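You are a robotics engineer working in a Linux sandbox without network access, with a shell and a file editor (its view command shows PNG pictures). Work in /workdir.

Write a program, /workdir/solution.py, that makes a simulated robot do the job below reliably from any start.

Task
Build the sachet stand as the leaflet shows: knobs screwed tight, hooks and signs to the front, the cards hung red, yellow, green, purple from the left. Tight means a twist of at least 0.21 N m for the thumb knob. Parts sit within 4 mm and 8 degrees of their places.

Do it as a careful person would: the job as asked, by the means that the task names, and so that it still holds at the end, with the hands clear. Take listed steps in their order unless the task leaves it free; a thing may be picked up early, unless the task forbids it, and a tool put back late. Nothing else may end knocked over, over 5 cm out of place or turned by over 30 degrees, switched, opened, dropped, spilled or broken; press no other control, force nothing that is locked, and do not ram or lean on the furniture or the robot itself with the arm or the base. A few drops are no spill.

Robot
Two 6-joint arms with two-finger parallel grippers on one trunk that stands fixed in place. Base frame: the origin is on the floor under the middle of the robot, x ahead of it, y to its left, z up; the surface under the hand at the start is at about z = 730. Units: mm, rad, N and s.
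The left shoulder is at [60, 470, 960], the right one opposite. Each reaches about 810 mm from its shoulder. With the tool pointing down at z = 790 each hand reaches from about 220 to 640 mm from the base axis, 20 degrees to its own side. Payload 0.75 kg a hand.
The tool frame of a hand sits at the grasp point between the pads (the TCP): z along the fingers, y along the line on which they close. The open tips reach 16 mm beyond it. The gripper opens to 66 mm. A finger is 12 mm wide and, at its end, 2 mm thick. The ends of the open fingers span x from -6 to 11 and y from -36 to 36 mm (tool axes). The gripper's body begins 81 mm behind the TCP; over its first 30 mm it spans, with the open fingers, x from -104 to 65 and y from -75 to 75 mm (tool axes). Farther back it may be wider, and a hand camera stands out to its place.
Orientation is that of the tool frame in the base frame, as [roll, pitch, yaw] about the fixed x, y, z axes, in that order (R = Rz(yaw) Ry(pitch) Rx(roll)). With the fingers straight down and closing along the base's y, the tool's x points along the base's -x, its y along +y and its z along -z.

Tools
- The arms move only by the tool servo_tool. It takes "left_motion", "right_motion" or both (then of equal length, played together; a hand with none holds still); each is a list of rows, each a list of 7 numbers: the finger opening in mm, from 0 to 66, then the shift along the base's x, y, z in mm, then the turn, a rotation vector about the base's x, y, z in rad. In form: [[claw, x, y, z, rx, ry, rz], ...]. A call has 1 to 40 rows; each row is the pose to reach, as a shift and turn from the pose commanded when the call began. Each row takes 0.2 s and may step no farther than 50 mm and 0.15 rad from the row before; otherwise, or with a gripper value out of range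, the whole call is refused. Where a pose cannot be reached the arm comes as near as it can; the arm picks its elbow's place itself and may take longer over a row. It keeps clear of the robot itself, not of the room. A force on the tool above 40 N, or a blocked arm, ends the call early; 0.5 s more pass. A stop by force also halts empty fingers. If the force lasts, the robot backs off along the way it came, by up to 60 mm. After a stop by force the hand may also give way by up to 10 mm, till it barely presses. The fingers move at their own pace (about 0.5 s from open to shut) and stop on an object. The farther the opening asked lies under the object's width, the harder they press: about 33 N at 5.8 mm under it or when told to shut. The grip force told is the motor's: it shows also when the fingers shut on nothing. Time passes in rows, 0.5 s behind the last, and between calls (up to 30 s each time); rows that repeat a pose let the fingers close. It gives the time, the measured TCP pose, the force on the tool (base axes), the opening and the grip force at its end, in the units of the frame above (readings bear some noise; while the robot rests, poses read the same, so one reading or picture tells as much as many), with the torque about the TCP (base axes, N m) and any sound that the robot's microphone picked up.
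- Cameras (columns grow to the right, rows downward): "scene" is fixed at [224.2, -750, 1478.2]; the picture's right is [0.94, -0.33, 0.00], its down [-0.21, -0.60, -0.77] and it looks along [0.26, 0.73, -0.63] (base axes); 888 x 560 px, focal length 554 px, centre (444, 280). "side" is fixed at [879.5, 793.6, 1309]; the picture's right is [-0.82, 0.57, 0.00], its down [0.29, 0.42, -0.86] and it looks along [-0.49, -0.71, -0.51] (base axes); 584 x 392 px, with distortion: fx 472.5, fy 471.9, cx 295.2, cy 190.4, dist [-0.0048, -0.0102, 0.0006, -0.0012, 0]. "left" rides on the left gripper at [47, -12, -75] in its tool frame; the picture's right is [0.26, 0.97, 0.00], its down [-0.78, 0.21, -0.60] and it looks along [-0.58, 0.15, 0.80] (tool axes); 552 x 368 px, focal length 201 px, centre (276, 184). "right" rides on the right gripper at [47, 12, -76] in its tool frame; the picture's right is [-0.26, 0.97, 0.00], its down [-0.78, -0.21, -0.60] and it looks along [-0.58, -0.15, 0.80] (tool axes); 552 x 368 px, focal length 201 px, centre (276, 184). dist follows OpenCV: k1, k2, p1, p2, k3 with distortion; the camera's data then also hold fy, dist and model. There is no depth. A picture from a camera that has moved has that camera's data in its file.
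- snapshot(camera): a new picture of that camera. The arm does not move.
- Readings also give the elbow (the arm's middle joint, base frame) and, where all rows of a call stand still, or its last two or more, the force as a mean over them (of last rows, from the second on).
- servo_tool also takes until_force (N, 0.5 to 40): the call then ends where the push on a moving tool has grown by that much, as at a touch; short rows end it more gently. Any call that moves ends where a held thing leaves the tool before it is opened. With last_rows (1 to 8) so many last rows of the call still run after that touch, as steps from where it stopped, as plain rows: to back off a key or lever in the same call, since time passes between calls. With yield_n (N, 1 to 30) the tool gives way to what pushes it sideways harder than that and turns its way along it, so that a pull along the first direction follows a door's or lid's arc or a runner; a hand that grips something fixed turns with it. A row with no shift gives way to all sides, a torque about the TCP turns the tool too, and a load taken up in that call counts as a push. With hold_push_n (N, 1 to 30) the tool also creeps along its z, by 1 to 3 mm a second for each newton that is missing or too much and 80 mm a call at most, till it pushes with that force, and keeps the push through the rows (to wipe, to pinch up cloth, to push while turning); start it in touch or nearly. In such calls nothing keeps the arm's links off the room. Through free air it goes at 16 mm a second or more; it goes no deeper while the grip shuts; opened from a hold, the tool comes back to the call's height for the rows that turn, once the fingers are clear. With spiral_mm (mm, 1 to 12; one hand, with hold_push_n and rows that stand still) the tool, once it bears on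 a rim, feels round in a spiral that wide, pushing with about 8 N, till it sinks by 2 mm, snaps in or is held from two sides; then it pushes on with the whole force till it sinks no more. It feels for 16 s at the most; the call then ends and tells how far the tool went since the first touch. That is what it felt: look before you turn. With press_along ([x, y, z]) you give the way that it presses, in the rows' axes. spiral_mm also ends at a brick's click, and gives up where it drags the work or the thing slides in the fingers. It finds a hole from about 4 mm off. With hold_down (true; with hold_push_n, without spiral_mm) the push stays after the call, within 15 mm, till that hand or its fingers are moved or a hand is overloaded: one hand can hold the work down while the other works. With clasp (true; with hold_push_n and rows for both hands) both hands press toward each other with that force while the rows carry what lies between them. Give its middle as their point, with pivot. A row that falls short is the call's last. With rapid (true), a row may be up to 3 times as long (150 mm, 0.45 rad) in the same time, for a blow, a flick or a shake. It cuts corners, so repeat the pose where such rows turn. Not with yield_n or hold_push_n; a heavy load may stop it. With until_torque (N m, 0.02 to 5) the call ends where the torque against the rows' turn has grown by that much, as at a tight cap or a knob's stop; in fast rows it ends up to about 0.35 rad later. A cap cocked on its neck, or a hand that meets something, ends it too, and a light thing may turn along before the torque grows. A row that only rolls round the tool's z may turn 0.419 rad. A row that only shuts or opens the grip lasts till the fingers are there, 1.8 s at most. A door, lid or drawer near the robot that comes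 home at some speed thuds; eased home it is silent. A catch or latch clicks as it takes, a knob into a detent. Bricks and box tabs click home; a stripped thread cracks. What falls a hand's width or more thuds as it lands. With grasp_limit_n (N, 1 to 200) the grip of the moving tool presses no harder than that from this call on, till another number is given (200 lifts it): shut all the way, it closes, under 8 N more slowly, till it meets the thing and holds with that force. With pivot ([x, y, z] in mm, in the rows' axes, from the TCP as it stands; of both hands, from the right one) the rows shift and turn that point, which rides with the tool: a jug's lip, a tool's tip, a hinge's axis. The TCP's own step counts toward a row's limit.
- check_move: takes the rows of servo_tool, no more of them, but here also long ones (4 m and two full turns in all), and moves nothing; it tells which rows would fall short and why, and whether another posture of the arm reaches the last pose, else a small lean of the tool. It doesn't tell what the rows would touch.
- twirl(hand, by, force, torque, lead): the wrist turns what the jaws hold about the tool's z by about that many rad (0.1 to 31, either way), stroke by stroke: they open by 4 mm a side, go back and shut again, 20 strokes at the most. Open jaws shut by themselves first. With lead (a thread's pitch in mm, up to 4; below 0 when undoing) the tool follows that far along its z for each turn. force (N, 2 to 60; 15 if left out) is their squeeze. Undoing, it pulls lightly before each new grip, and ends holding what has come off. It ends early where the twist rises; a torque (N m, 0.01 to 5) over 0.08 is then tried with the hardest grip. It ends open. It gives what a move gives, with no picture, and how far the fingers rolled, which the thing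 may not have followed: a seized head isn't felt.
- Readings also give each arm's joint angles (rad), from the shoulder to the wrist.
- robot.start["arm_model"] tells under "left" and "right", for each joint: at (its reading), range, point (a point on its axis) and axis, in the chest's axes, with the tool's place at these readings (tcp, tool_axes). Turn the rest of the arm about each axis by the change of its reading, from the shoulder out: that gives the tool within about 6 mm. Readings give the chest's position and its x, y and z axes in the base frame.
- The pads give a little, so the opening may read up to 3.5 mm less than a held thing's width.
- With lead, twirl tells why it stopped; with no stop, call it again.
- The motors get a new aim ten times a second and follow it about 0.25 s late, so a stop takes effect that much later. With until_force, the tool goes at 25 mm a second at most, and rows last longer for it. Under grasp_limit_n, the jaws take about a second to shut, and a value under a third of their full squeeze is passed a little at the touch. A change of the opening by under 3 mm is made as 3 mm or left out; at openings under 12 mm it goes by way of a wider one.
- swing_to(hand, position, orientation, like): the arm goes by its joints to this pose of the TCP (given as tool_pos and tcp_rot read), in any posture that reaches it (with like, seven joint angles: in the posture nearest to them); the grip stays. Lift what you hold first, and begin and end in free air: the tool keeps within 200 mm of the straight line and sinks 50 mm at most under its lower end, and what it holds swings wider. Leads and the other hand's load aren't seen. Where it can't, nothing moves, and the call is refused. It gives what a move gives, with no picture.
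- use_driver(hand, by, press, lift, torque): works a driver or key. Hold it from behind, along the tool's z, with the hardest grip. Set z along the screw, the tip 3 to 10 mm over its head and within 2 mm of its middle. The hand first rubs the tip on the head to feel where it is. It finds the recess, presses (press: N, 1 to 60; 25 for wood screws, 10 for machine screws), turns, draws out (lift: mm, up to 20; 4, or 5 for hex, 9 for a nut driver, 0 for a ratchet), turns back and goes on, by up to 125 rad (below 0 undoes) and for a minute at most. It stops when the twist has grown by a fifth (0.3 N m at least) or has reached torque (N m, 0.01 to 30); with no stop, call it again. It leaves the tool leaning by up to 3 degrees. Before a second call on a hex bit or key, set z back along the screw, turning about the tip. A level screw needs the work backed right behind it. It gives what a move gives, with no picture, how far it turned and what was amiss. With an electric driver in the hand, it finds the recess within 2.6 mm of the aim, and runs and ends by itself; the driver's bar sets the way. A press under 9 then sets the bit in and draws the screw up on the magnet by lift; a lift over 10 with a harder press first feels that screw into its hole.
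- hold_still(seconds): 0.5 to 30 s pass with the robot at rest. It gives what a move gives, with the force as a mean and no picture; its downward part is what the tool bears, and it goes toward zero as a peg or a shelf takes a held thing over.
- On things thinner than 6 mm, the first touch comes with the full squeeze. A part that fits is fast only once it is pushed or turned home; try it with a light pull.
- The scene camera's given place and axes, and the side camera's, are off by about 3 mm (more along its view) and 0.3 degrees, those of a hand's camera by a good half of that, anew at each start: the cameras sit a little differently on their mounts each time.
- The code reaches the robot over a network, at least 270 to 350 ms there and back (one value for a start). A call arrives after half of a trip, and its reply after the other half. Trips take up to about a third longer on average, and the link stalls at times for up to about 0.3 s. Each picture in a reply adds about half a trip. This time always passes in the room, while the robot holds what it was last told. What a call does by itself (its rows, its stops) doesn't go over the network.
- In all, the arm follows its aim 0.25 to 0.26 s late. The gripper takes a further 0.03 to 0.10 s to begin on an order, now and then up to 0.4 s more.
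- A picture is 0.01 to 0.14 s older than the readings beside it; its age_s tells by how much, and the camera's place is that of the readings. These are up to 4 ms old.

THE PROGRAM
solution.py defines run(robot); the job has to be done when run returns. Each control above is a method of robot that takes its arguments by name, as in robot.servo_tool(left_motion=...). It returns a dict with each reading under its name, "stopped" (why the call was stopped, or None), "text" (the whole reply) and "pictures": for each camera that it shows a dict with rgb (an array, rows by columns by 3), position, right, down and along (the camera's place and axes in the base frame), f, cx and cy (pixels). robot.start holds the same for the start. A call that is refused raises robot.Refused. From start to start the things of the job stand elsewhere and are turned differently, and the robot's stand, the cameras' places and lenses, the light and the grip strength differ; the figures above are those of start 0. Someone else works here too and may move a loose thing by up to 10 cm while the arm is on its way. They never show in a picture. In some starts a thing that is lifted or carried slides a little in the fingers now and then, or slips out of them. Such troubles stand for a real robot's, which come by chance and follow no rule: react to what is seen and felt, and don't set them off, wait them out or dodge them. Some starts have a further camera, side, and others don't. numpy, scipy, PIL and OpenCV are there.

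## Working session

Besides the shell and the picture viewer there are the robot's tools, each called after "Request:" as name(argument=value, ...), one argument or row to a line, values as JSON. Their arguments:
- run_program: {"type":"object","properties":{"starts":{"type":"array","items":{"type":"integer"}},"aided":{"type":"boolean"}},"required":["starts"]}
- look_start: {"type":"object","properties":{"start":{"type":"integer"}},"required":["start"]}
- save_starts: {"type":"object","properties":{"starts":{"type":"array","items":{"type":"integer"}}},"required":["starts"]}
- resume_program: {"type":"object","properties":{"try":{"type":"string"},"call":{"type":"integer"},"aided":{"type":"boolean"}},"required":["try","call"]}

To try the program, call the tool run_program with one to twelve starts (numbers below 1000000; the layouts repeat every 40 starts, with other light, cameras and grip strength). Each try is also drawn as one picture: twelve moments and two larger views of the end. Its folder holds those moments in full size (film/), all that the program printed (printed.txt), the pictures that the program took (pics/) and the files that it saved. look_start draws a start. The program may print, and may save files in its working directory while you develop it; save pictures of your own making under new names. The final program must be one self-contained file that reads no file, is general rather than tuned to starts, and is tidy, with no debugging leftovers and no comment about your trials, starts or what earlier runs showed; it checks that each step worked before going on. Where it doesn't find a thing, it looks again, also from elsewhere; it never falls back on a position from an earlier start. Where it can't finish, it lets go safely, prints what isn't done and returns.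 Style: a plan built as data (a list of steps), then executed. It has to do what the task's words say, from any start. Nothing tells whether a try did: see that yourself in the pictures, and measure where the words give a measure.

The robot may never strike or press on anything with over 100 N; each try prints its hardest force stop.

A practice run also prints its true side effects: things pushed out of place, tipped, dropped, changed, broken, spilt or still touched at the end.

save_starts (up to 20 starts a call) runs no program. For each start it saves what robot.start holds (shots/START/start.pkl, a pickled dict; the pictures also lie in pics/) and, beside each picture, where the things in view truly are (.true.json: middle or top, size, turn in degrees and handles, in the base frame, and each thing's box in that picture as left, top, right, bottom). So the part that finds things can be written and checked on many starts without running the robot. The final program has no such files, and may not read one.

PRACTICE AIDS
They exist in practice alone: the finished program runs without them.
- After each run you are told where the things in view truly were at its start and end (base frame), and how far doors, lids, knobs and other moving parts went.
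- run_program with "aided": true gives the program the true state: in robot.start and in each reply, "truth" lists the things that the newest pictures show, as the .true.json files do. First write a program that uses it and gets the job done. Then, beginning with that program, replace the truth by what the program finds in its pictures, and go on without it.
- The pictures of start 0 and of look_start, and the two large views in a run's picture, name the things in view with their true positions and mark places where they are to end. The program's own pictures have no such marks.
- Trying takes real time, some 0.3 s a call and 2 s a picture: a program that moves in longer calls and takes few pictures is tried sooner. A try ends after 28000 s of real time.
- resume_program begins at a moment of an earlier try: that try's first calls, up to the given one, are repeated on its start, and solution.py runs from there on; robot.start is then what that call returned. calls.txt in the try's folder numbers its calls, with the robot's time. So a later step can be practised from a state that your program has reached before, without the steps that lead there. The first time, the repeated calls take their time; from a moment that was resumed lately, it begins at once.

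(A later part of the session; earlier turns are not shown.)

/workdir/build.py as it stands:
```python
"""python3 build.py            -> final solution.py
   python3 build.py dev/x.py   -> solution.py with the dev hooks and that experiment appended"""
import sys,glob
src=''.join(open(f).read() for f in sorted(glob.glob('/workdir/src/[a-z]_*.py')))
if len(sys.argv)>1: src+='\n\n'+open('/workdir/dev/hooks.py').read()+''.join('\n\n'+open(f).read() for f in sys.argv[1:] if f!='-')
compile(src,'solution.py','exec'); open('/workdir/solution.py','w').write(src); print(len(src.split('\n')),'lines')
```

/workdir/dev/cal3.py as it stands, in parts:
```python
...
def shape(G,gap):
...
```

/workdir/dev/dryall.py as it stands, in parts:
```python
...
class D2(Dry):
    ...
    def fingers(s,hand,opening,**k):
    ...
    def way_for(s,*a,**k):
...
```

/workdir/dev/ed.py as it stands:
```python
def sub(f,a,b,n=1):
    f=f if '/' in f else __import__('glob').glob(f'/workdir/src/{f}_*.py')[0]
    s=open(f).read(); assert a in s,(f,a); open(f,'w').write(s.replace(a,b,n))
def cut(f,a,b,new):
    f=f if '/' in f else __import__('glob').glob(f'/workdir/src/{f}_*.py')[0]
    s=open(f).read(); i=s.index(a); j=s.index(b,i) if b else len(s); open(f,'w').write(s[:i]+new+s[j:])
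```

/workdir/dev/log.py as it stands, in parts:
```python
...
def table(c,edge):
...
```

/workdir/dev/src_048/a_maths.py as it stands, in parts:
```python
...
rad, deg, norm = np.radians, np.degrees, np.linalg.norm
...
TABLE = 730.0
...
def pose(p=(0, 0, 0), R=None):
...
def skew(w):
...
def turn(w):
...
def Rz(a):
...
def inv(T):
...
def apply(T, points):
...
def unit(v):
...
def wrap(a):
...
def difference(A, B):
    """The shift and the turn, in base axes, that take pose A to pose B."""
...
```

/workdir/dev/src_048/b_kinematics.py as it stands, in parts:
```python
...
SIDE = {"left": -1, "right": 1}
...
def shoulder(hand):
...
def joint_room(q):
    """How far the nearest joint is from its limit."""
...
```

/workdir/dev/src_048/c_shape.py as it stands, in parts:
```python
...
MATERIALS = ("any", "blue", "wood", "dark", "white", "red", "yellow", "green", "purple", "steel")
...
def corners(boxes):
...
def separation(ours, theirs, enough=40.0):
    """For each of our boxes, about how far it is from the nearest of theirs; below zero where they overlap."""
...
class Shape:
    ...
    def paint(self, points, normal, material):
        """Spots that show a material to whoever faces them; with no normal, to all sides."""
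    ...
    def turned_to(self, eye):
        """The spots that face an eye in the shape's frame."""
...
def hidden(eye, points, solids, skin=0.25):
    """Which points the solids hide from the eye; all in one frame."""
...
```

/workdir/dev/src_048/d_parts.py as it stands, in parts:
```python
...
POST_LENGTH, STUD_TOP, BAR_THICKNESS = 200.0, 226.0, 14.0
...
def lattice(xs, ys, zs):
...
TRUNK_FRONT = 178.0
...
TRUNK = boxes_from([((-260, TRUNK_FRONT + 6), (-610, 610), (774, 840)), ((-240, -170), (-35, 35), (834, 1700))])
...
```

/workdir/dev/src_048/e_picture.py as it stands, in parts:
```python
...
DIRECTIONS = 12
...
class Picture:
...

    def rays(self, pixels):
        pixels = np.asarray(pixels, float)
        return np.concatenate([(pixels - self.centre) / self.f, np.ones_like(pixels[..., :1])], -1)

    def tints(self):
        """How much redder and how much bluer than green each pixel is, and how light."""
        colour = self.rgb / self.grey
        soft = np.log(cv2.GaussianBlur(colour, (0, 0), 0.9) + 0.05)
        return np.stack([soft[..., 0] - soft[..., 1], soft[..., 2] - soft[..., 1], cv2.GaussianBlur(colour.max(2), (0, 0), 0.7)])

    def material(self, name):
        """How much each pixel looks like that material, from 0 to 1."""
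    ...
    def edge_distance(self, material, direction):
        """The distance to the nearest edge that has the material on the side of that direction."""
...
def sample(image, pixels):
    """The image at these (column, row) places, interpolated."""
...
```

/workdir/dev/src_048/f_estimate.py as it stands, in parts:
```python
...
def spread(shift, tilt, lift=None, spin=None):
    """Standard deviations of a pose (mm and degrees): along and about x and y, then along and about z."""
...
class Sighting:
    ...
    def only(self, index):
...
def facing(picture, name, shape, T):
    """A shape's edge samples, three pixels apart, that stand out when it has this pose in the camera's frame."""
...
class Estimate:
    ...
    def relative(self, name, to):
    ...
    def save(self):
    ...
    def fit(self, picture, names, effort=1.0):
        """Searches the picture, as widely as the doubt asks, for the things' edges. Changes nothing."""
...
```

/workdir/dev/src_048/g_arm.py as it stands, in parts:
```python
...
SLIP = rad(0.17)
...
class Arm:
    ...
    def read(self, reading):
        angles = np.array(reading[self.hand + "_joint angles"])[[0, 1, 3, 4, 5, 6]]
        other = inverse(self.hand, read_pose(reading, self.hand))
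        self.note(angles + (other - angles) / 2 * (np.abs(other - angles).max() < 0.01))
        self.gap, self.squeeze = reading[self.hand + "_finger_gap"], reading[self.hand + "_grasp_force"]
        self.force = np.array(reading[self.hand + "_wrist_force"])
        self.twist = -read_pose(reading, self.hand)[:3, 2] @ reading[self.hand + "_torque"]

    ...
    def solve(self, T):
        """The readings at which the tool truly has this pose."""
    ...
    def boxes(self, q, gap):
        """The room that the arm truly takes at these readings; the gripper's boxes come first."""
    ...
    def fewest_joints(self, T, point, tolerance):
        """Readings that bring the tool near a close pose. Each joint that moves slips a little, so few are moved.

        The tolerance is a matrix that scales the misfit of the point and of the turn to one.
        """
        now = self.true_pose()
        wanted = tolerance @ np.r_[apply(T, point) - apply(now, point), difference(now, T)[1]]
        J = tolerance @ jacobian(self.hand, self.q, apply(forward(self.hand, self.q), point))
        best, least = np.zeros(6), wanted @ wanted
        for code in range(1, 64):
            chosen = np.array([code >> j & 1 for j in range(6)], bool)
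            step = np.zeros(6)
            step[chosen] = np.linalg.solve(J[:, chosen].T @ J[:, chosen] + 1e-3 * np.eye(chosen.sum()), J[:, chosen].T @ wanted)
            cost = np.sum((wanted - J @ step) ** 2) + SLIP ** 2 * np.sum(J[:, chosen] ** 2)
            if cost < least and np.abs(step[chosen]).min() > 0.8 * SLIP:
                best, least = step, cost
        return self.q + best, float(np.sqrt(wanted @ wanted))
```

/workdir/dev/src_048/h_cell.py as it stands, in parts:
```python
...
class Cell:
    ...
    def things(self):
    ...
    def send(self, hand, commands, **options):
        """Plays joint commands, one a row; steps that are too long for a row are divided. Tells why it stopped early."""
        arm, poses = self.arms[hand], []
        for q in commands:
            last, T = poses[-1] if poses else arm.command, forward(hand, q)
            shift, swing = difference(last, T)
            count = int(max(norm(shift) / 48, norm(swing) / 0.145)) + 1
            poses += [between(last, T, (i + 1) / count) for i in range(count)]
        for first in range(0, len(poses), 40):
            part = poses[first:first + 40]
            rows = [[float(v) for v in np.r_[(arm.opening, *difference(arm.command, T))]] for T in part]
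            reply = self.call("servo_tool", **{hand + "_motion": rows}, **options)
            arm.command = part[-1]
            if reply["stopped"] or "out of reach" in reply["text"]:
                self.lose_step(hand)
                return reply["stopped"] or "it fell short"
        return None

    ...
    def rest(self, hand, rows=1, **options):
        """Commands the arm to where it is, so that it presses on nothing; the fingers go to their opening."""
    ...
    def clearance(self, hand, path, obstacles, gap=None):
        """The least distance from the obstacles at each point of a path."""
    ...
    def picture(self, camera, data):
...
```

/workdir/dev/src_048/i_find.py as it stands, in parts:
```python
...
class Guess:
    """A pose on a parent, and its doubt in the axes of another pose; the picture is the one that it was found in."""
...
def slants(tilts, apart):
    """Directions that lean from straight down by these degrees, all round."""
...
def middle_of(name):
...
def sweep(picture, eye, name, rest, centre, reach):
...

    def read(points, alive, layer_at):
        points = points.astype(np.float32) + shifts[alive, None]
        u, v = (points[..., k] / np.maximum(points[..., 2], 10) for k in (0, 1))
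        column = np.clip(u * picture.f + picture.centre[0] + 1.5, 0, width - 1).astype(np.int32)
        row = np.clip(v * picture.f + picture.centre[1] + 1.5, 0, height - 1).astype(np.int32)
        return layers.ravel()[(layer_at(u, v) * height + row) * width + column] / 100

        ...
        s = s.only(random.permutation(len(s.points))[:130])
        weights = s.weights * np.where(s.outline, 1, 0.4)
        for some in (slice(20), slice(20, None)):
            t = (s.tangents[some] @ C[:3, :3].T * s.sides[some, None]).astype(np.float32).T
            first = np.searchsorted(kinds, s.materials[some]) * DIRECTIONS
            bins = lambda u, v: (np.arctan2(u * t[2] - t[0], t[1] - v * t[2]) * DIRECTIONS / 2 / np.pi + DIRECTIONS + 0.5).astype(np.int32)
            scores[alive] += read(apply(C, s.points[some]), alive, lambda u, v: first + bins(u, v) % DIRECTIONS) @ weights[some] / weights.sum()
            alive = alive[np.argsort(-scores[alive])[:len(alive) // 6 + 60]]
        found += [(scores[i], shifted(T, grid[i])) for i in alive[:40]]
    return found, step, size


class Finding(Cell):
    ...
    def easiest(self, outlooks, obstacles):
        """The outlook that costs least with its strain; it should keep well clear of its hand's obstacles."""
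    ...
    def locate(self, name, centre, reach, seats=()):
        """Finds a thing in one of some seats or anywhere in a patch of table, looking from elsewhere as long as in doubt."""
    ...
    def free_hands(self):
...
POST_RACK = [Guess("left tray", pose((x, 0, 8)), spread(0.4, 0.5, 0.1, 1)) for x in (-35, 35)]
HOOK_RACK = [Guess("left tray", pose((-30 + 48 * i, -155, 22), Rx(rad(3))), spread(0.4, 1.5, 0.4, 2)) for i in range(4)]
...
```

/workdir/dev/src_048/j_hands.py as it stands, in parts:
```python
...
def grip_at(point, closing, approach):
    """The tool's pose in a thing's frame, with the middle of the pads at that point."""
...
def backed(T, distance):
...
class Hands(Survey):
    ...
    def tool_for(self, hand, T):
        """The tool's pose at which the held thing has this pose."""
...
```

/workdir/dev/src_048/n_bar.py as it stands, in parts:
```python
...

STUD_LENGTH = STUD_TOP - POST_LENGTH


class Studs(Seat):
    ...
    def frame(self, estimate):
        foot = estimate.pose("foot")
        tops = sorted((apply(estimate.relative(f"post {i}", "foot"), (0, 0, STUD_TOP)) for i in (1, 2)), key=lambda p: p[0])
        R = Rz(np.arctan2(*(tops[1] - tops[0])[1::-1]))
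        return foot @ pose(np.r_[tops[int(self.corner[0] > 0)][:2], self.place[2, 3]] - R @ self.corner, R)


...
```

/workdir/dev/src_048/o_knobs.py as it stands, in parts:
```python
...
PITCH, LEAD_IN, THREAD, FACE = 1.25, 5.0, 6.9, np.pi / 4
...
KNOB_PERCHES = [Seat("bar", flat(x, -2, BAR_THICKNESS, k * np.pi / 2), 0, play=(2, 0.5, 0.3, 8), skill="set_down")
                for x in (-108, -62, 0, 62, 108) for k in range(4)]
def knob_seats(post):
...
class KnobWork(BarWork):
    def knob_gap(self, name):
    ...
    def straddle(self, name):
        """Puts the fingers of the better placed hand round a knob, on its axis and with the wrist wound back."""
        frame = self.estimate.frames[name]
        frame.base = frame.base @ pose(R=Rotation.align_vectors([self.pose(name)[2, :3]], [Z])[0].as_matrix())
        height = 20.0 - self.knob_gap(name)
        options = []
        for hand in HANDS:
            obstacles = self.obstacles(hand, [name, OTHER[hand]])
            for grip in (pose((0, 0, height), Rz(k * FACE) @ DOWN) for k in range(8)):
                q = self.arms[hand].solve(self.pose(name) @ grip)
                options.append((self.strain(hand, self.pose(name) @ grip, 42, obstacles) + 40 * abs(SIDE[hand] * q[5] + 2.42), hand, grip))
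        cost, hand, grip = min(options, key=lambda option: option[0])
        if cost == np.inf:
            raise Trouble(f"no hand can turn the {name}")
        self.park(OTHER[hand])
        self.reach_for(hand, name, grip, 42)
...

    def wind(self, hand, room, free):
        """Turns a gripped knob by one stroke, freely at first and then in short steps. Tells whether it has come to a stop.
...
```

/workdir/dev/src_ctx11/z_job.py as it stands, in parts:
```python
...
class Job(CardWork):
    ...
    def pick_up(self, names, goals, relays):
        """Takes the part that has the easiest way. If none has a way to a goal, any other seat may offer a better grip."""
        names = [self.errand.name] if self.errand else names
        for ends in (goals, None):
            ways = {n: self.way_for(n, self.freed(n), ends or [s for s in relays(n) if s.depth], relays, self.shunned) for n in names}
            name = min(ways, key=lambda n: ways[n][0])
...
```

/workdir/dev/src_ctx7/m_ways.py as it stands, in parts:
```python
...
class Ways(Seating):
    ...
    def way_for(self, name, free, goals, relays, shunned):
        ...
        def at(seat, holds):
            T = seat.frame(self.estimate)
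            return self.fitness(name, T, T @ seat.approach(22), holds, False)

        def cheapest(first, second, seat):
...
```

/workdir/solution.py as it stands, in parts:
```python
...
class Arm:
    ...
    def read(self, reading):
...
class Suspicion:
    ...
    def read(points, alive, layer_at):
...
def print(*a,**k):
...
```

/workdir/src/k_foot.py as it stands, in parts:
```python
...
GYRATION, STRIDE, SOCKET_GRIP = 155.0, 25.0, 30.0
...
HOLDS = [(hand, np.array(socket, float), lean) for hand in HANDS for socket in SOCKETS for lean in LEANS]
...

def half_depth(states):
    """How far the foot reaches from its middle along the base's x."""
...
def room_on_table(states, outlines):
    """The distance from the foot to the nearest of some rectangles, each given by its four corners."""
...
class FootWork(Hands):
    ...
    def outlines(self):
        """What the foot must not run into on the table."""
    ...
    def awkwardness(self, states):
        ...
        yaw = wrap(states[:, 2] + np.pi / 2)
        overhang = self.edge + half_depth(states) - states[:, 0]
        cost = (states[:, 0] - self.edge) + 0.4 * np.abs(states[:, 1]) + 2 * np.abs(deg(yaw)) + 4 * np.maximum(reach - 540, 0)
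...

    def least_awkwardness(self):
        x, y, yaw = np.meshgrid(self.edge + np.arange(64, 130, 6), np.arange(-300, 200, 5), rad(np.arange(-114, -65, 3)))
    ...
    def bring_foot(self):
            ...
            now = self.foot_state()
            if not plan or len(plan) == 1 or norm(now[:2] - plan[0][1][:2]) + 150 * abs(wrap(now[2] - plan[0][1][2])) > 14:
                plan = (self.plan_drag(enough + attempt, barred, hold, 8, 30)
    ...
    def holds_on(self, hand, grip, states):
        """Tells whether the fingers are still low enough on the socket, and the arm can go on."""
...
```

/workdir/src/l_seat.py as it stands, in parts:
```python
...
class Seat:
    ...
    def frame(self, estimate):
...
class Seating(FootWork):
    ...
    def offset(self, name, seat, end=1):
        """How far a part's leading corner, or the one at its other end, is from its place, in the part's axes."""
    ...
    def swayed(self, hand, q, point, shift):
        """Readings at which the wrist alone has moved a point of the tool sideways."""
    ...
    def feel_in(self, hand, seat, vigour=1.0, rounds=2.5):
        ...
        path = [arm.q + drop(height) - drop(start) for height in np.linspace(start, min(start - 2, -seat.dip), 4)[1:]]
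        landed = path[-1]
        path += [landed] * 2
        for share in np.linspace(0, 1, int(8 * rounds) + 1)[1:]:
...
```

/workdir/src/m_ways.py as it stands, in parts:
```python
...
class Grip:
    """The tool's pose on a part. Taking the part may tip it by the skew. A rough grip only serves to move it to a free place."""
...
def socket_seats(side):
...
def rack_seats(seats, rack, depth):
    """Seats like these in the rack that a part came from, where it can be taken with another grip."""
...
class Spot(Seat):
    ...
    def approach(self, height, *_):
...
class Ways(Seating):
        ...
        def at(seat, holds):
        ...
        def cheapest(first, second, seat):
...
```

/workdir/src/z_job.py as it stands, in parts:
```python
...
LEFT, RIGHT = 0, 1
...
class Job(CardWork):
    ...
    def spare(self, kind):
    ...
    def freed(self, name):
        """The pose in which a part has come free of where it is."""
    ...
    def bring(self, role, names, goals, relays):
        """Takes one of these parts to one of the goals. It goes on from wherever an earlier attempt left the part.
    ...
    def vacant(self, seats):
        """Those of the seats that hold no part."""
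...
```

```bash
cd /workdir; python3 build.py; awk 'length>125{print FILENAME":"FNR":"length}' src/*.py | wc -l; awk 'length>130{print FILENAME":"FNR":"length}' src/*.py | wc -l; awk 'length>120{print FILENAME":"FNR":"length}' src/*.py | wc -l; cat > dev/unused.py <<'E'
import ast,re,collections
s=open('/workdir/solution.py').read(); t=ast.parse(s)
names=collections.Counter(re.findall(r'[A-Za-z_]\w*',s))
defs=set()
for n in ast.walk(t):
    if isinstance(n,(ast.FunctionDef,ast.ClassDef)): defs.add(n.name)
    elif isinstance(n,ast.Name) and isinstance(n.ctx,ast.Store): defs.add(n.id)
    elif isinstance(n,ast.Attribute) and isinstance(n.ctx,ast.Store): defs.add(n.attr)
    elif isinstance(n,ast.arg): defs.add(n.arg)
    elif isinstance(n,ast.alias): defs.add((n.asname or n.name))
print([d for d in sorted(defs) if names[d]<2])
loads={n.attr for n in ast.walk(t) if isinstance(n,ast.Attribute) and isinstance(n.ctx,ast.Load)}|{n.id for n in ast.walk(t) if isinstance(n,ast.Name) and isinstance(n.ctx,ast.Load)}
print('never loaded',[d for d in sorted(defs) if d not in loads])
for f in ast.walk(t):
    if isinstance(f,ast.FunctionDef):
        st={n.id for n in ast.walk(f) if isinstance(n,ast.Name) and isinstance(n.ctx,ast.Store)}|{a.arg for a in f.args.args}
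        ld={n.id for n in ast.walk(f) if isinstance(n,ast.Name) and isinstance(n.ctx,ast.Load)}
        u=[x for x in st-ld if x not in('_','self')]
        if u: print(f.name,u)
meth=[n.name for c in ast.walk(t) if isinstance(c,ast.ClassDef) for n in c.body if isinstance(n,ast.FunctionDef)]
attrs={n.attr for n in ast.walk(t) if isinstance(n,ast.Attribute)}
print('methods unused',[m for m in meth if m not in attrs and not m.startswith('__')])
E
python3 dev/unused.py; awk 'length>125{print FILENAME":"FNR": "$0}' src/*.py | cut -c5-
```

```text
3068 lines
65
38
112
['squeeze']
never loaded ['_', 'hang', 'lay_bar', 'run', 'squeeze']
methods unused ['rays', 'lay_bar', 'hang']
d_parts.py:21:     shape.paint(lattice((-135, -70, 70, 135), (-45, -5), [PLATE_TOP]), Z, "blue").paint(lattice((-60, 0, 60), [45], [PLATE_TOP]), Z, "blue")
d_parts.py:32:     shape.paint(lattice((-114, -62, 0, 62, 114), [-5], [BAR_THICKNESS]), Z, "white").paint(lattice((-112, 112), [9], [BAR_THICKNESS]), Z, "white")
d_parts.py:85: FULL_RACKS = {"left tray": boxes_from([((-50, 50), (-15, 15), (0, 236))]), "right tray": boxes_from([((-120, 120), (120, 130), (0, 160))])}
e_picture.py:83:         return np.stack([soft[..., 0] - soft[..., 1], soft[..., 2] - soft[..., 1], cv2.GaussianBlur(colour.max(2), (0, 0), 0.7)])
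f_estimate.py:156:         return self.P.copy(), {n: replace(f) for n, f in self.frames.items()}, [arm.errors.copy() for arm in self.arms.values()]
f_estimate.py:199:         return np.array([sample(picture.material(MATERIALS[int(m)]), pixel[None])[0] for m, pixel in zip(spots[index, 6], pixels)])
f_estimate.py:212:             out.append((pixels, normals, depth.ravel(), picture.f / depth * (dp[:, :2] - p[:, :2, None] / depth * dp[:, 2:])))
f_estimate.py:257:         layers = np.pad(np.where(picture.blocked > 0, 254, np.minimum(layers, 250)), ((0, 0), (1, 1), (1, 1)), constant_values=254)
f_estimate.py:269:             return table[layers.ravel()[(layer * height + v) * width + u]] @ weights / weights.sum() - 0.004 * (zs ** 2).sum(1)
f_estimate.py:344:         support = {n: float(found[owner == i] @ trust[owner == i] / max(trust[owner == i].sum(), 1e-9)) for i, n in enumerate(names)}
g_arm.py:9: FRICTION_DOUBT = rad([[.04, 0, .07, 0], [.15, .8, .15, .5], [.12, .5, .1, .15], [.06, .25, .07, 0], [.08, .25, .07, 0], [.05, 0, .05, 0]])
g_arm.py:142:             step[chosen] = np.linalg.solve(J[:, chosen].T @ J[:, chosen] + 1e-3 * np.eye(chosen.sum()), J[:, chosen].T @ wanted)
h_cell.py:166:         rows = [[float(v) for v in np.r_[arm.opening, 0, 0, 0, angle * (i + 1) / count * arm.command[:3, 2]]] for i in range(count)]
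h_cell.py:203:         return np.concatenate([TRUNK, self.fixed, *parts, *([] if other.hand in skip else [other.boxes(other.q, other.gap)])])
h_cell.py:220:             return corners(boxes)[:, ::7].reshape(len(path), -1, 2, 3), separation(boxes, obstacles, 56.0).reshape(len(path), -1)
h_cell.py:238:             ways = [Z, -T[:3, 2], *(self.random.normal(size=(2, 3)) * 0.7 + Z + unit((shoulder(hand) - T[:3, 3]) * [1, 1, 0]) / 2)]
h_cell.py:291:                 hulls = [apply(arm.true_pose(), (np.array(h) + [0, arm.gap / 2, 0]) * [1, s, 1]) for h in FINGER_OUTLINES for s in (-1, 1)]
i_find.py:90:     layers = [(100 * nearness).astype(np.int8)[picture.edge_distance(MATERIALS[m], b)] for m in kinds for b in range(DIRECTIONS)]
i_find.py:108:             scores += 0.6 * read(apply(C, spots[:, :3]), alive, lambda u, v: len(kinds) * DIRECTIONS + np.searchsorted(paints, spots[:, 6])).mean(1)
i_find.py:116:             bins = lambda u, v: (np.arctan2(u * t[2] - t[0], t[1] - v * t[2]) * DIRECTIONS / 2 / np.pi + DIRECTIONS + 0.5).astype(np.int32)
i_find.py:117:             scores[alive] += read(apply(C, s.points[some]), alive, lambda u, v: first + bins(u, v) % DIRECTIONS) @ weights[some] / weights.sum()
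i_find.py:142:         lacks = [(40, 0.3 - joint_room(q)), (300, 0.06 - joint_room(q)), (25, STRAIGHT - q[2]), (40, 0.75 - q[2]), (10, 0.45 - q[4]),
i_find.py:220:             doubt, about = np.r_[0.6 * step, 0.6 * step, rest.lift, rad(rest.tilts), step / size], pose(middle, rest.attitude.T)
i_find.py:252:         """Keeps the guess that two pictures bear out better than any rival. Gives the best guess's pose, and if it was kept."""
i_find.py:262:             trials.append((verdicts.sum() + 1.5 * bool(guess.parent), (verdicts > 0.3).sum(), self.pose(name), estimate.save()))
i_find.py:310:                 trials.append(([fit.merit for fit in fits], [sum(fit.counts.values()) for fit in fits], suspicion.margin, doubted))
i_find.py:347:         """Fits a thing and its neighbours to some pictures, and makes sure that it is there. A post's outline hides its turn."""
i_find.py:380: SIGN_RACKS = {name: [Guess("right tray", pose((0, y, 8)), spread(0.4, 1, 0.1, 0.4))] for name, y in (("plate", -90), ("header", 0))}
i_find.py:410:             self.locate(name, np.array(centre), reach, [Guess(None, self.pose(name), spread(12, 0.05, 0.1, 2))] if known else [])
i_find.py:425:             ((back + 40, 1200), (middle - 280, middle + 280), (TABLE, 1020)), ((back + 170, 1200), (-1500, 1500), (TABLE, 1500)),
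i_find.py:426:             ((edge, 1200), (-1500, trays[..., 1].min() - 70), (TABLE, 930)), ((edge, 1200), (trays[..., 1].max() + 260, 1500), (TABLE, 1100))])])
i_find.py:452:             self.locate(f"hook {i}", apply(self.pose("left tray") @ HOOK_RACK[i - 1].base, middle_of("hook 1")), 120, [HOOK_RACK[i - 1]])
k_foot.py:106:         cost = (states[:, 0] - self.edge) + 0.4 * np.abs(states[:, 1]) + 2 * np.abs(deg(yaw)) + 4 * np.maximum(reach - 540, 0)
k_foot.py:110:         return cost + 4 * np.maximum(np.maximum(overhang, TRUNK_FRONT + 102 - states[:, 0]), 0) + 4 * np.maximum(6 - room_on_table(states, self.outlines()), 0)
k_foot.py:119:         return [grip_at(np.r_[socket, SOCKET_GRIP], closing, approach) for closing in (X, -X, Y, -Y) if closing @ approach == 0]
k_foot.py:128:         shoulders, free, sockets, leans = map(np.array, zip(*[(shoulder(h), h in self.free_hands(), s, lean) for h, s, lean in HOLDS]))
k_foot.py:132:             tolls = np.array([14, 5, 1, 0])[np.digitize(room, [-3, 3, 10])] + np.digitize(self.edge + depth - states[:, 0], [10, 20, 30])
k_foot.py:140:                 clear &= (hold != bad) | (norm(states[:, :2] - state[:2], axis=1) + 150 * np.abs(wrap(states[:, 2] - state[2])) > 22)
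k_foot.py:150:             if joint_room(q) < 0.03 or path and np.abs(q - path[-1]).max() > 0.7 or self.clearance(hand, [q], obstacles, 46)[0] < 9:
k_foot.py:175:             if hold is not None and (len(plan) == 1 or plan[0][0] != hold or not self.holds_on(HOLDS[hold][0], grip, states)):
l_seat.py:82:             shift = np.sign(seat.corner[:2]) * seat.slide * share + vigour * np.sqrt(share) * np.multiply(seat.rub, [np.cos(angle), np.sin(angle)])
l_seat.py:108:         outlooks = [self.easiest([o for far in (160, 230, 300) for o in self.outlooks(idle.hand, point, far, way, far / 20)], obstacles)
l_seat.py:137:         """How a held part may have moved in the fingers: any way, not after all, down when carried, up or round when pushed."""
l_seat.py:224:         """Presses a part in and sees where it has got to. One that is well in, but has slid back in the fingers, is pressed again."""
l_seat.py:269:         return bool(np.all(np.abs([self.offset(name, seat, end) for end in (1, -1)]) < [7, 7, 3.5] + 2 * spread(*seat.play)[:3]))
m_ways.py:7:     """The tool's pose on a part. Taking the part may tip it by the skew. A rough grip only serves to move it to a free place."""
m_ways.py:18:     return [Grip(toll * abs(lean) + 3 * (lean < 0) + extra, backed(grip_at(point, closing, turn(rad(lean) * closing) @ -Z), short), width, opening)
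m_ways.py:27:     places = [(0, 0, 12, 0), (0, 0, 15, 4), (0, 0, 18.5, 25), (-30, 0, 13, 10), (30, 0, 13, 10), (-60, 0, 13, 28), (60, 0, 13, 28)]
m_ways.py:38:     ends = [Grip(height + 0.1 * abs(lean), grip_at((height * side, 0, 3), closing, Rz(rad(lean)) @ X * -side), 30, 46, rough=True)
m_ways.py:40:     wires = [Grip(3 * short - y / 5, backed(grip_at((0, y, 10), closing, Rz(rad(lean)) @ X * -side), short), 3.5, 20, rough=True)
m_ways.py:67:     return [Seat("foot", flat(*SOCKETS[side], 8, k * np.pi / 2), 42, (10, 10, 0), (2, 2), (1.5, 1.5), (4, 4), (2, 2)) for k in range(4)]
m_ways.py:142:             T, holds = seat.frame(self.estimate), [hold for hold in holds if isinstance(seat, Spot) or not grips[hold[1]].rough]
m_ways.py:146:             legs = [(first[hold] + strain + grips[hold[1]].cost + seat.toll, [(*hold, seat)]) for hold, strain in second.items() if hold in first]
m_ways.py:154:         legs = sorted((cheapest(start, at(relay, start), relay) for relay in (relays(name) if best[0] > 14 else ())), key=cost_of)
m_ways.py:163:             best = min(((300 + cost - 300 * ease(leg[0][2]), leg) for cost, leg in legs[:25] if leg), key=cost_of, default=best)
n_bar.py:25:         """Threads the bar on the nearer stud, then on the other, and lowers it. It pivots in the fingers, which the camera sees."""
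n_bar.py:37:             free = [f"post {i}" for i in (1, 2) if all(self.estimate.relative(f"post {i}", "foot")[0, 3] * x < 0 for x in threaded)]
o_knobs.py:30:                 options.append((self.strain(hand, self.pose(name) @ grip, 42, obstacles) + 40 * abs(SIDE[hand] * q[5] + 2.42), hand, grip))
o_knobs.py:41:         The twist that is read includes the wrist's friction, and a weak grip rides over the knob's corners before it reads much.
o_knobs.py:79:             stopped = self.wind(hand, room, min(self.knob_gap(name) - 0.55, THREAD - turned / (2 * np.pi) * PITCH) / PITCH * 2 * np.pi)
z_job.py:28:         """Whatever was touched may have given way a little; the frame sways in its sockets and the hooks rock in their holes."""
z_job.py:51:         ways = {n: self.way_for(n, self.freed(n), goals, relays, self.shunned) for n in ([self.errand.name] if self.errand else names)}
z_job.py:73:         strains = [seat.toll + sum(self.strain(hand, self.tool_for(hand, seat.frame(self.estimate) @ seat.approach(height)), arm.gap + 16, obstacles)
z_job.py:130:         self.bring(("post", side), self.spare("post"), goals, lambda name: self.vacant(socket_seats(LEFT) * side + rack_seats(goals, POST_RACK, 35)))
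z_job.py:141:         self.bring(("knob", side), self.spare("knob"), knob_seats(self.fitted["post", side]), lambda name: self.vacant(KNOB_PERCHES))
```

```bash
cd /workdir; [ -d dev/src_049pre ] || cp -r src dev/src_049pre; cat > /tmp/t1.py <<'E'
exec(open('/workdir/dev/ed.py').read())
sub('d','''"blue").paint(lattice((-60, 0, 60)''','''"blue")
    shape.paint(lattice((-60, 0, 60)''')
sub('d','''"white").paint(lattice((-112, 112)''','''"white")
    shape.paint(lattice((-112, 112)''')
sub('d','''(0, 236))]), "right tray"''','''(0, 236))]),
              "right tray"''')
cut('e','    def rays(self','    def tints','')
sub('e','''        return np.stack([soft[..., 0] - soft[..., 1], soft[..., 2] - soft[..., 1], cv2.GaussianBlur(colour.max(2), (0, 0), 0.7)])
''','''        light = cv2.GaussianBlur(colour.max(2), (0, 0), 0.7)
        return np.stack([soft[..., 0] - soft[..., 1], soft[..., 2] - soft[..., 1], light])
''')
sub('f','''        return self.P.copy(), {n: replace(f) for n, f in self.frames.items()}, [arm.errors.copy() for arm in self.arms.values()]
''','''        errors = [arm.errors.copy() for arm in self.arms.values()]
        return self.P.copy(), {n: replace(f) for n, f in self.frames.items()}, errors
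''')
sub('f','''        return np.array([sample(picture.material(MATERIALS[int(m)]), pixel[None])[0] for m, pixel in zip(spots[index, 6], pixels)])
''','''        materials = [MATERIALS[int(m)] for m in spots[index, 6]]
        return np.array([sample(picture.material(m), pixel[None])[0] for m, pixel in zip(materials, pixels)])
''')
sub('f','''            out.append((pixels, normals, depth.ravel(), picture.f / depth * (dp[:, :2] - p[:, :2, None] / depth * dp[:, 2:])))
''','''            slopes = picture.f / depth * (dp[:, :2] - p[:, :2, None] / depth * dp[:, 2:])
            out.append((pixels, normals, depth.ravel(), slopes))
''')
sub('f','''        layers = np.pad(np.where(picture.blocked > 0, 254, np.minimum(layers, 250)), ((0, 0), (1, 1), (1, 1)), constant_values=254)
''','''        layers = np.where(picture.blocked > 0, 254, np.minimum(layers, 250))
        layers = np.pad(layers, ((0, 0), (1, 1), (1, 1)), constant_values=254)
''')
sub('f','''            return table[layers.ravel()[(layer * height + v) * width + u]] @ weights / weights.sum() - 0.004 * (zs ** 2).sum(1)
''','''            nearness = table[layers.ravel()[(layer * height + v) * width + u]]
            return nearness @ weights / weights.sum() - 0.004 * (zs ** 2).sum(1)
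''')
sub('f','''max(trust[owner == i].sum(), 1e-9)) for i, n in enumerate(names)}''','''max(trust[owner == i].sum(), 1e-9))
                   for i, n in enumerate(names)}''')
sub('g','''[.12, .5, .1, .15], [.06''','''[.12, .5, .1, .15],
                      [.06''')
sub('g','''            step = np.zeros(6)
            step[chosen] = np.linalg.solve(J[:, chosen].T @ J[:, chosen] + 1e-3 * np.eye(chosen.sum()), J[:, chosen].T @ wanted)
            cost = np.sum((wanted - J @ step) ** 2) + SLIP ** 2 * np.sum(J[:, chosen] ** 2)
''','''            step, K = np.zeros(6), J[:, chosen]
            step[chosen] = np.linalg.solve(K.T @ K + 1e-3 * np.eye(chosen.sum()), K.T @ wanted)
            cost = np.sum((wanted - J @ step) ** 2) + SLIP ** 2 * np.sum(K ** 2)
''')
sub('g','''        self.gap, self.squeeze = reading[self.hand + "_finger_gap"], reading[self.hand + "_grasp_force"]
        self.force = np.array(reading[self.hand + "_wrist_force"])
''','''        self.gap = reading[self.hand + "_finger_gap"]
''')
sub('h','''        rows = [[float(v) for v in np.r_[arm.opening, 0, 0, 0, angle * (i + 1) / count * arm.command[:3, 2]]] for i in range(count)]
''','''        rows = [np.r_[arm.opening, 0, 0, 0, angle * (i + 1) / count * arm.command[:3, 2]].tolist() for i in range(count)]
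''')
sub('h','''            rows = [[float(v) for v in np.r_[(arm.opening, *difference(arm.command, T))]] for T in part]
''','''            rows = [np.r_[(arm.opening, *difference(arm.command, T))].tolist() for T in part]
''')
sub('h','''        return np.concatenate([TRUNK, self.fixed, *parts, *([] if other.hand in skip else [other.boxes(other.q, other.gap)])])
''','''        parts += [] if other.hand in skip else [other.boxes(other.q, other.gap)]
        return np.concatenate([TRUNK, self.fixed, *parts])
''')
sub('h','''            return corners(boxes)[:, ::7].reshape(len(path), -1, 2, 3), separation(boxes, obstacles, 56.0).reshape(len(path), -1)
''','''            room = separation(boxes, obstacles, 56.0).reshape(len(path), -1)
            return corners(boxes)[:, ::7].reshape(len(path), -1, 2, 3), room
''')
sub('h','''            ways = [Z, -T[:3, 2], *(self.random.normal(size=(2, 3)) * 0.7 + Z + unit((shoulder(hand) - T[:3, 3]) * [1, 1, 0]) / 2)]
''','''            inward = unit((shoulder(hand) - T[:3, 3]) * [1, 1, 0])
            ways = [Z, -T[:3, 2], *(self.random.normal(size=(2, 3)) * 0.7 + Z + inward / 2)]
''')
sub('h','''* [1, s, 1]) for h in FINGER_OUTLINES for s in (-1, 1)]''','''* [1, s, 1])
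                         for h in FINGER_OUTLINES for s in (-1, 1)]''')
sub('i','''[picture.edge_distance(MATERIALS[m], b)] for m in kinds for b in range(DIRECTIONS)]''','''[picture.edge_distance(MATERIALS[m], b)]
              for m in kinds for b in range(DIRECTIONS)]''')
cut('i','    def read(points, alive, layer_at):','        found += [(scores[i]','''    def read(points, alive, first, tangents=None):
        """Reads a layer at each point; for an edge's point, the one so much farther on as its direction asks."""
        points = points.astype(np.float32) + shifts[alive, None]
        u, v = (points[..., k] / np.maximum(points[..., 2], 10) for k in (0, 1))
        column = np.clip(u * picture.f + picture.centre[0] + 1.5, 0, width - 1).astype(np.int32)
        row = np.clip(v * picture.f + picture.centre[1] + 1.5, 0, height - 1).astype(np.int32)
        if tangents is not None:
            angle = np.arctan2(u * tangents[2] - tangents[0], tangents[1] - v * tangents[2])
            first = first + (angle * DIRECTIONS / 2 / np.pi + DIRECTIONS + 0.5).astype(np.int32) % DIRECTIONS
        return layers.ravel()[(first * height + row) * width + column] / 100

    for yaw in np.arange(*rad(rest.yaws), 1.4 * step / size):
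        R = Rz(yaw) @ rest.attitude
        T = pose(centre - R @ middle, R)
        C, alive, scores = back @ T, np.arange(len(grid)), np.zeros(len(grid))
        spots, s = shape.turned_to(inv(C)[:3, 3]), facing(picture, name, shape, C)
        if len(spots):
            first = len(kinds) * DIRECTIONS + np.searchsorted(paints, spots[:, 6])
            scores += 0.6 * read(apply(C, spots[:, :3]), alive, first).mean(1)
            alive = np.flatnonzero(scores > min(scores.max() - 0.2, np.percentile(scores, 97)))
        s = s.only(~hidden(inv(C)[:3, 3], s.points, shape.solids))
        s = s.only(random.permutation(len(s.points))[:130])
        weights = s.weights * np.where(s.outline, 1, 0.4)
        for some in (slice(20), slice(20, None)):
            tangents = (s.tangents[some] @ C[:3, :3].T * s.sides[some, None]).astype(np.float32).T
            first = np.searchsorted(kinds, s.materials[some]) * DIRECTIONS
            scores[alive] += read(apply(C, s.points[some]), alive, first, tangents) @ weights[some] / weights.sum()
            alive = alive[np.argsort(-scores[alive])[:len(alive) // 6 + 60]]
''')
sub('i','''(40, 0.75 - q[2]), (10, 0.45 - q[4]),
                 (0.6,''','''(40, 0.75 - q[2]),
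                 (10, 0.45 - q[4]), (0.6,''')
sub('i','''            doubt, about = np.r_[0.6 * step, 0.6 * step, rest.lift, rad(rest.tilts), step / size], pose(middle, rest.attitude.T)
''','''            doubt = np.r_[0.6 * step, 0.6 * step, rest.lift, rad(rest.tilts), step / size]
            about = pose(middle, rest.attitude.T)
''')
sub('i','''"""Keeps the guess that two pictures bear out better than any rival. Gives the best guess's pose, and if it was kept."""''','''"""Keeps the guess that two pictures bear out better than any rival. Gives the best pose, and if it was kept."""''')
sub('i','''            trials.append((verdicts.sum() + 1.5 * bool(guess.parent), (verdicts > 0.3).sum(), self.pose(name), estimate.save()))
''','''            merit = verdicts.sum() + 1.5 * bool(guess.parent)
            trials.append((merit, (verdicts > 0.3).sum(), self.pose(name), estimate.save()))
''')
sub('i','''                trials.append(([fit.merit for fit in fits], [sum(fit.counts.values()) for fit in fits], suspicion.margin, doubted))
''','''                counts = [sum(fit.counts.values()) for fit in fits]
                trials.append(([fit.merit for fit in fits], counts, suspicion.margin, doubted))
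''')
sub('i','''"""Fits a thing and its neighbours to some pictures, and makes sure that it is there. A post's outline hides its turn."""''','''"""Fits a thing and its neighbours to pictures, and makes sure that it is there. A post's outline hides its turn."""''')
sub('i','''spread(0.4, 1, 0.1, 0.4))] for name, y in''','''spread(0.4, 1, 0.1, 0.4))]
              for name, y in''')
sub('i','''            self.locate(name, np.array(centre), reach, [Guess(None, self.pose(name), spread(12, 0.05, 0.1, 2))] if known else [])
''','''            seats = [Guess(None, self.pose(name), spread(12, 0.05, 0.1, 2))] if known else []
            self.locate(name, np.array(centre), reach, seats)
''')
sub('i','''(TABLE, 1020)), ((back + 170''','''(TABLE, 1020)),
            ((back + 170''')
sub('i','''(TABLE, 930)), ((edge, 1200)''','''(TABLE, 930)),
            ((edge, 1200)''')
sub('i','''            self.locate(f"hook {i}", apply(self.pose("left tray") @ HOOK_RACK[i - 1].base, middle_of("hook 1")), 120, [HOOK_RACK[i - 1]])
''','''            name, seat = f"hook {i}", HOOK_RACK[i - 1]
            self.locate(name, apply(self.pose("left tray") @ seat.base, middle_of(name)), 120, [seat])
''')
cut('k','        overhang = self.edge + half_depth(states)','    def least_awk','''        overhang = np.maximum(self.edge + half_depth(states), TRUNK_FRONT + 102) - states[:, 0]
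        hooks = np.array([self.pose(n) for n in self.things() if "hook" in n])
        room = (np.abs(studs[:, :, None] - hooks[:, :2, 3]) * [0.7, 1]).max(3) - 45 * np.abs(hooks[:, 2, 0])
        lacks = [(4, reach - 540), (4, overhang), (1, 95 - room.min((1, 2))), (4, 6 - room_on_table(states, self.outlines()))]
        cost = states[:, 0] - self.edge + 0.4 * np.abs(states[:, 1]) + 2 * np.abs(deg(yaw))
        return cost + sum(weight * np.maximum(lack, 0) for weight, lack in lacks)

''')
sub('k','''        return [grip_at(np.r_[socket, SOCKET_GRIP], closing, approach) for closing in (X, -X, Y, -Y) if closing @ approach == 0]
''','''        closings = [closing for closing in (X, -X, Y, -Y) if closing @ approach == 0]
        return [grip_at(np.r_[socket, SOCKET_GRIP], closing, approach) for closing in closings]
''')
sub('k','''        shoulders, free, sockets, leans = map(np.array, zip(*[(shoulder(h), h in self.free_hands(), s, lean) for h, s, lean in HOLDS]))
''','''        hands, sockets, leans = map(np.array, zip(*HOLDS))
        shoulders, free = np.array([shoulder(hand) for hand in hands]), np.isin(hands, self.free_hands())
''')
sub('k','''            tolls = np.array([14, 5, 1, 0])[np.digitize(room, [-3, 3, 10])] + np.digitize(self.edge + depth - states[:, 0], [10, 20, 30])
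''','''            tolls = np.array([14, 5, 1, 0])[np.digitize(room, [-3, 3, 10])]
            tolls += np.digitize(self.edge + depth - states[:, 0], [10, 20, 30])
''')
sub('k','''(norm(states[:, :2] - state[:2], axis=1) + 150 * np.abs(wrap(states[:, 2] - state[2])) > 22)''','''(foot_distance(states, state) > 22)''')
sub('k','''norm(now[:2] - plan[0][1][:2]) + 150 * abs(wrap(now[2] - plan[0][1][2])) > 14''','''foot_distance(now, plan[0][1]) > 14''')
sub('k','''def half_depth(''','''def foot_distance(states, state):
    return norm(states[..., :2] - state[:2], axis=-1) + 150 * np.abs(wrap(states[..., 2] - state[2]))


def half_depth(''')
sub('k','''            if joint_room(q) < 0.03 or path and np.abs(q - path[-1]).max() > 0.7 or self.clearance(hand, [q], obstacles, 46)[0] < 9:
''','''            jumps = path and np.abs(q - path[-1]).max() > 0.7
            if joint_room(q) < 0.03 or jumps or self.clearance(hand, [q], obstacles, 46)[0] < 9:
''')
sub('k','''            if hold is not None and (len(plan) == 1 or plan[0][0] != hold or not self.holds_on(HOLDS[hold][0], grip, states)):
''','''            goes_on = len(plan) > 1 and plan[0][0] == hold
            if hold is not None and not (goes_on and self.holds_on(HOLDS[hold][0], grip, states)):
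''')
sub('l','''            shift = np.sign(seat.corner[:2]) * seat.slide * share + vigour * np.sqrt(share) * np.multiply(seat.rub, [np.cos(angle), np.sin(angle)])
            path.append(self.swayed(hand, landed, point, axes @ shift))
        path += [self.swayed(hand, landed, point, axes @ (np.sign(seat.corner[:2]) * seat.slide))] * 2
''','''            rub = vigour * np.sqrt(share) * np.multiply(seat.rub, [np.cos(angle), np.sin(angle)])
            path.append(self.swayed(hand, landed, point, axes @ (slide * share + rub)))
        path += [self.swayed(hand, landed, point, axes @ slide)] * 2
''')
sub('l','''        landed = path[-1]
''','''        landed, slide = path[-1], np.sign(seat.corner[:2]) * seat.slide
''')
sub('l','''        outlooks = [self.easiest([o for far in (160, 230, 300) for o in self.outlooks(idle.hand, point, far, way, far / 20)], obstacles)
                    for way in slants((35, 55, 75), 30)]
''','''        along = lambda way: [o for far in (160, 230, 300) for o in self.outlooks(idle.hand, point, far, way, far / 20)]
        outlooks = [self.easiest(along(way), obstacles) for way in slants((35, 55, 75), 30)]
''')
sub('l','''"""How a held part may have moved in the fingers: any way, not after all, down when carried, up or round when pushed."""''','''"""How a part may have moved in the fingers: any way, not after all, down when carried, up or round when pushed."""''')
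sub('l','''"""Presses a part in and sees where it has got to. One that is well in, but has slid back in the fingers, is pressed again."""''','''"""Presses a part in and sees where it has got to; again, if it is well in but has slid back in the fingers."""''')
sub('l','''        return bool(np.all(np.abs([self.offset(name, seat, end) for end in (1, -1)]) < [7, 7, 3.5] + 2 * spread(*seat.play)[:3]))
''','''        offsets = np.abs([self.offset(name, seat, end) for end in (1, -1)])
        return bool(np.all(offsets < [7, 7, 3.5] + 2 * spread(*seat.play)[:3]))
''')
sub('m','''"""The tool's pose on a part. Taking the part may tip it by the skew. A rough grip only serves to move it to a free place."""''','''"""The tool's pose on a part, which the fingers may tip by the skew. A rough grip only takes it to a free place."""''')
sub('m','''+ extra, backed(grip_at(point''','''+ extra,
                 backed(grip_at(point''')
sub('m','''    places = [(0, 0, 12, 0), (0, 0, 15, 4), (0, 0, 18.5, 25), (-30, 0, 13, 10), (30, 0, 13, 10), (-60, 0, 13, 28), (60, 0, 13, 28)]
''','''    places = [(0, 0, 12, 0), (0, 0, 15, 4), (0, 0, 18.5, 25),
              (-30, 0, 13, 10), (30, 0, 13, 10), (-60, 0, 13, 28), (60, 0, 13, 28)]
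''')
sub('m','''    ends = [Grip(height + 0.1 * abs(lean), grip_at((height * side, 0, 3), closing, Rz(rad(lean)) @ X * -side), 30, 46, rough=True)
''','''    onto = lambda side, lean: Rz(rad(lean)) @ X * -side
    ends = [Grip(height + 0.1 * abs(lean), grip_at((height * side, 0, 3), closing, onto(side, lean)), 30, 46, rough=True)
''')
sub('m','''closing, Rz(rad(lean)) @ X * -side), short), 3.5''','''closing, onto(side, lean)), short), 3.5''')
sub('m','''(4, 4), (2, 2)) for k in range(4)]''','''(4, 4), (2, 2))
            for k in range(4)]''')
sub('m','''            T, holds = seat.frame(self.estimate), [hold for hold in holds if isinstance(seat, Spot) or not grips[hold[1]].rough]
''','''            T = seat.frame(self.estimate)
            holds = [hold for hold in holds if isinstance(seat, Spot) or not grips[hold[1]].rough]
''')
sub('m','''[(*hold, seat)]) for hold, strain in second.items() if hold in first]''','''[(*hold, seat)])
                    for hold, strain in second.items() if hold in first]''')
sub('m','''        legs = sorted((cheapest(start, at(relay, start), relay) for relay in (relays(name) if best[0] > 14 else ())), key=cost_of)
''','''        stops = relays(name) if best[0] > 14 else ()
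        legs = sorted((cheapest(start, at(relay, start), relay) for relay in stops), key=cost_of)
''')
sub('m','''            best = min(((300 + cost - 300 * ease(leg[0][2]), leg) for cost, leg in legs[:25] if leg), key=cost_of, default=best)
''','''            halves = [(300 + cost - 300 * ease(leg[0][2]), leg) for cost, leg in legs[:25] if leg]
            best = min(halves, key=cost_of, default=best)
''')
sub('n','''"""Threads the bar on the nearer stud, then on the other, and lowers it. It pivots in the fingers, which the camera sees."""''','''"""Threads the bar on the nearer stud, then on the other, and lowers it. The camera sees it pivot in the fingers."""''')
sub('n','''            free = [f"post {i}" for i in (1, 2) if all(self.estimate.relative(f"post {i}", "foot")[0, 3] * x < 0 for x in threaded)]
''','''            free = [post for post in POSTS if all(self.estimate.relative(post, "foot")[0, 3] * x < 0 for x in threaded)]
''')
sub('n','''STUD_LENGTH = STUD_TOP - POST_LENGTH
''','''STUD_LENGTH = STUD_TOP - POST_LENGTH
POSTS = ("post 1", "post 2")
''')
sub('n','''estimate.relative(f"post {i}", "foot"), (0, 0, STUD_TOP)) for i in (1, 2)), key=lambda p: p[0])''','''estimate.relative(post, "foot"), (0, 0, STUD_TOP)) for post in POSTS), key=lambda p: p[0])''')
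sub('o','''                q = self.arms[hand].solve(self.pose(name) @ grip)
                options.append((self.strain(hand, self.pose(name) @ grip, 42, obstacles) + 40 * abs(SIDE[hand] * q[5] + 2.42), hand, grip))
''','''                wrist = SIDE[hand] * self.arms[hand].solve(self.pose(name) @ grip)[5]
                options.append((self.strain(hand, self.pose(name) @ grip, 42, obstacles) + 40 * abs(wrist + 2.42), hand, grip))
''')
sub('o','''The twist that is read includes the wrist's friction, and a weak grip rides over the knob's corners before it reads much.''','''The twist that is read includes the wrist's friction, and a weak grip rides over the corners before it reads much.''')
sub('o','''            stopped = self.wind(hand, room, min(self.knob_gap(name) - 0.55, THREAD - turned / (2 * np.pi) * PITCH) / PITCH * 2 * np.pi)
''','''            free = min(self.knob_gap(name) - 0.55, THREAD - turned / (2 * np.pi) * PITCH)
            stopped = self.wind(hand, room, free / PITCH * 2 * np.pi)
''')
sub('z','''"""Whatever was touched may have given way a little; the frame sways in its sockets and the hooks rock in their holes."""''','''"""Whatever was touched may have given way a little: the frame sways in its sockets, the hooks in their holes."""''')
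sub('z','''        ways = {n: self.way_for(n, self.freed(n), goals, relays, self.shunned) for n in ([self.errand.name] if self.errand else names)}
''','''        names = [self.errand.name] if self.errand else names
        ways = {n: self.way_for(n, self.freed(n), goals, relays, self.shunned) for n in names}
''')
sub('z','''        strains = [seat.toll + sum(self.strain(hand, self.tool_for(hand, seat.frame(self.estimate) @ seat.approach(height)), arm.gap + 16, obstacles)
                       for height in (10, 24)) for seat in seats]
''','''        tools = lambda seat: [self.tool_for(hand, seat.frame(self.estimate) @ seat.approach(height)) for height in (10, 24)]
        strains = [seat.toll + sum(self.strain(hand, T, arm.gap + 16, obstacles) for T in tools(seat)) for seat in seats]
''')
sub('z','''        self.bring(("post", side), self.spare("post"), goals, lambda name: self.vacant(socket_seats(LEFT) * side + rack_seats(goals, POST_RACK, 35)))
''','''        relays = (socket_seats(LEFT) if side == RIGHT else []) + rack_seats(goals, POST_RACK, 35)
        self.bring(("post", side), self.spare("post"), goals, lambda name: self.vacant(relays))
''')
sub('z','''        self.bring(("knob", side), self.spare("knob"), knob_seats(self.fitted["post", side]), lambda name: self.vacant(KNOB_PERCHES))
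''','''        goals = knob_seats(self.fitted["post", side])
        self.bring(("knob", side), self.spare("knob"), goals, lambda name: self.vacant(KNOB_PERCHES))
''')
E
python3 /tmp/t1.py; python3 build.py; python3 dev/unused.py; awk 'length>125{print FILENAME":"FNR": "length" "$0}' src/*.py | cut -c5-; grep -n "squeeze\|\.force\b" dev/log.py dev/hooks.py src/*.py | cut -c1-150
```

```text
3114 lines
[]
never loaded ['_', 'hang', 'lay_bar', 'run']
methods unused ['lay_bar', 'hang']
k_foot.py:112: 126         lacks = [(4, reach - 540), (4, overhang), (1, 95 - room.min((1, 2))), (4, 6 - room_on_table(states, self.outlines()))]
o_knobs.py:30: 127                 options.append((self.strain(hand, self.pose(name) @ grip, 42, obstacles) + 40 * abs(wrist + 2.42), hand, grip))
dev/log.py:9:    a=c.arms[h]; say(t,show(a.true_pose()),'gap %.1f sq %.0f'%(a.gap,a.squeeze),'F',a.force.round())
dev/log.py:16:    return '[%s | %s] sd %s Fz %.0f'%(fl(c.offset(name,seat)-seat.depth*Z),fl(deg(rotvec((inv(seat.frame(c.estimate))@c.pose(name))[:3,:
src/l_seat.py:211:            self.push_home(hand, seat, way, seat.force, 1.5 + 1.5 * slow)
```

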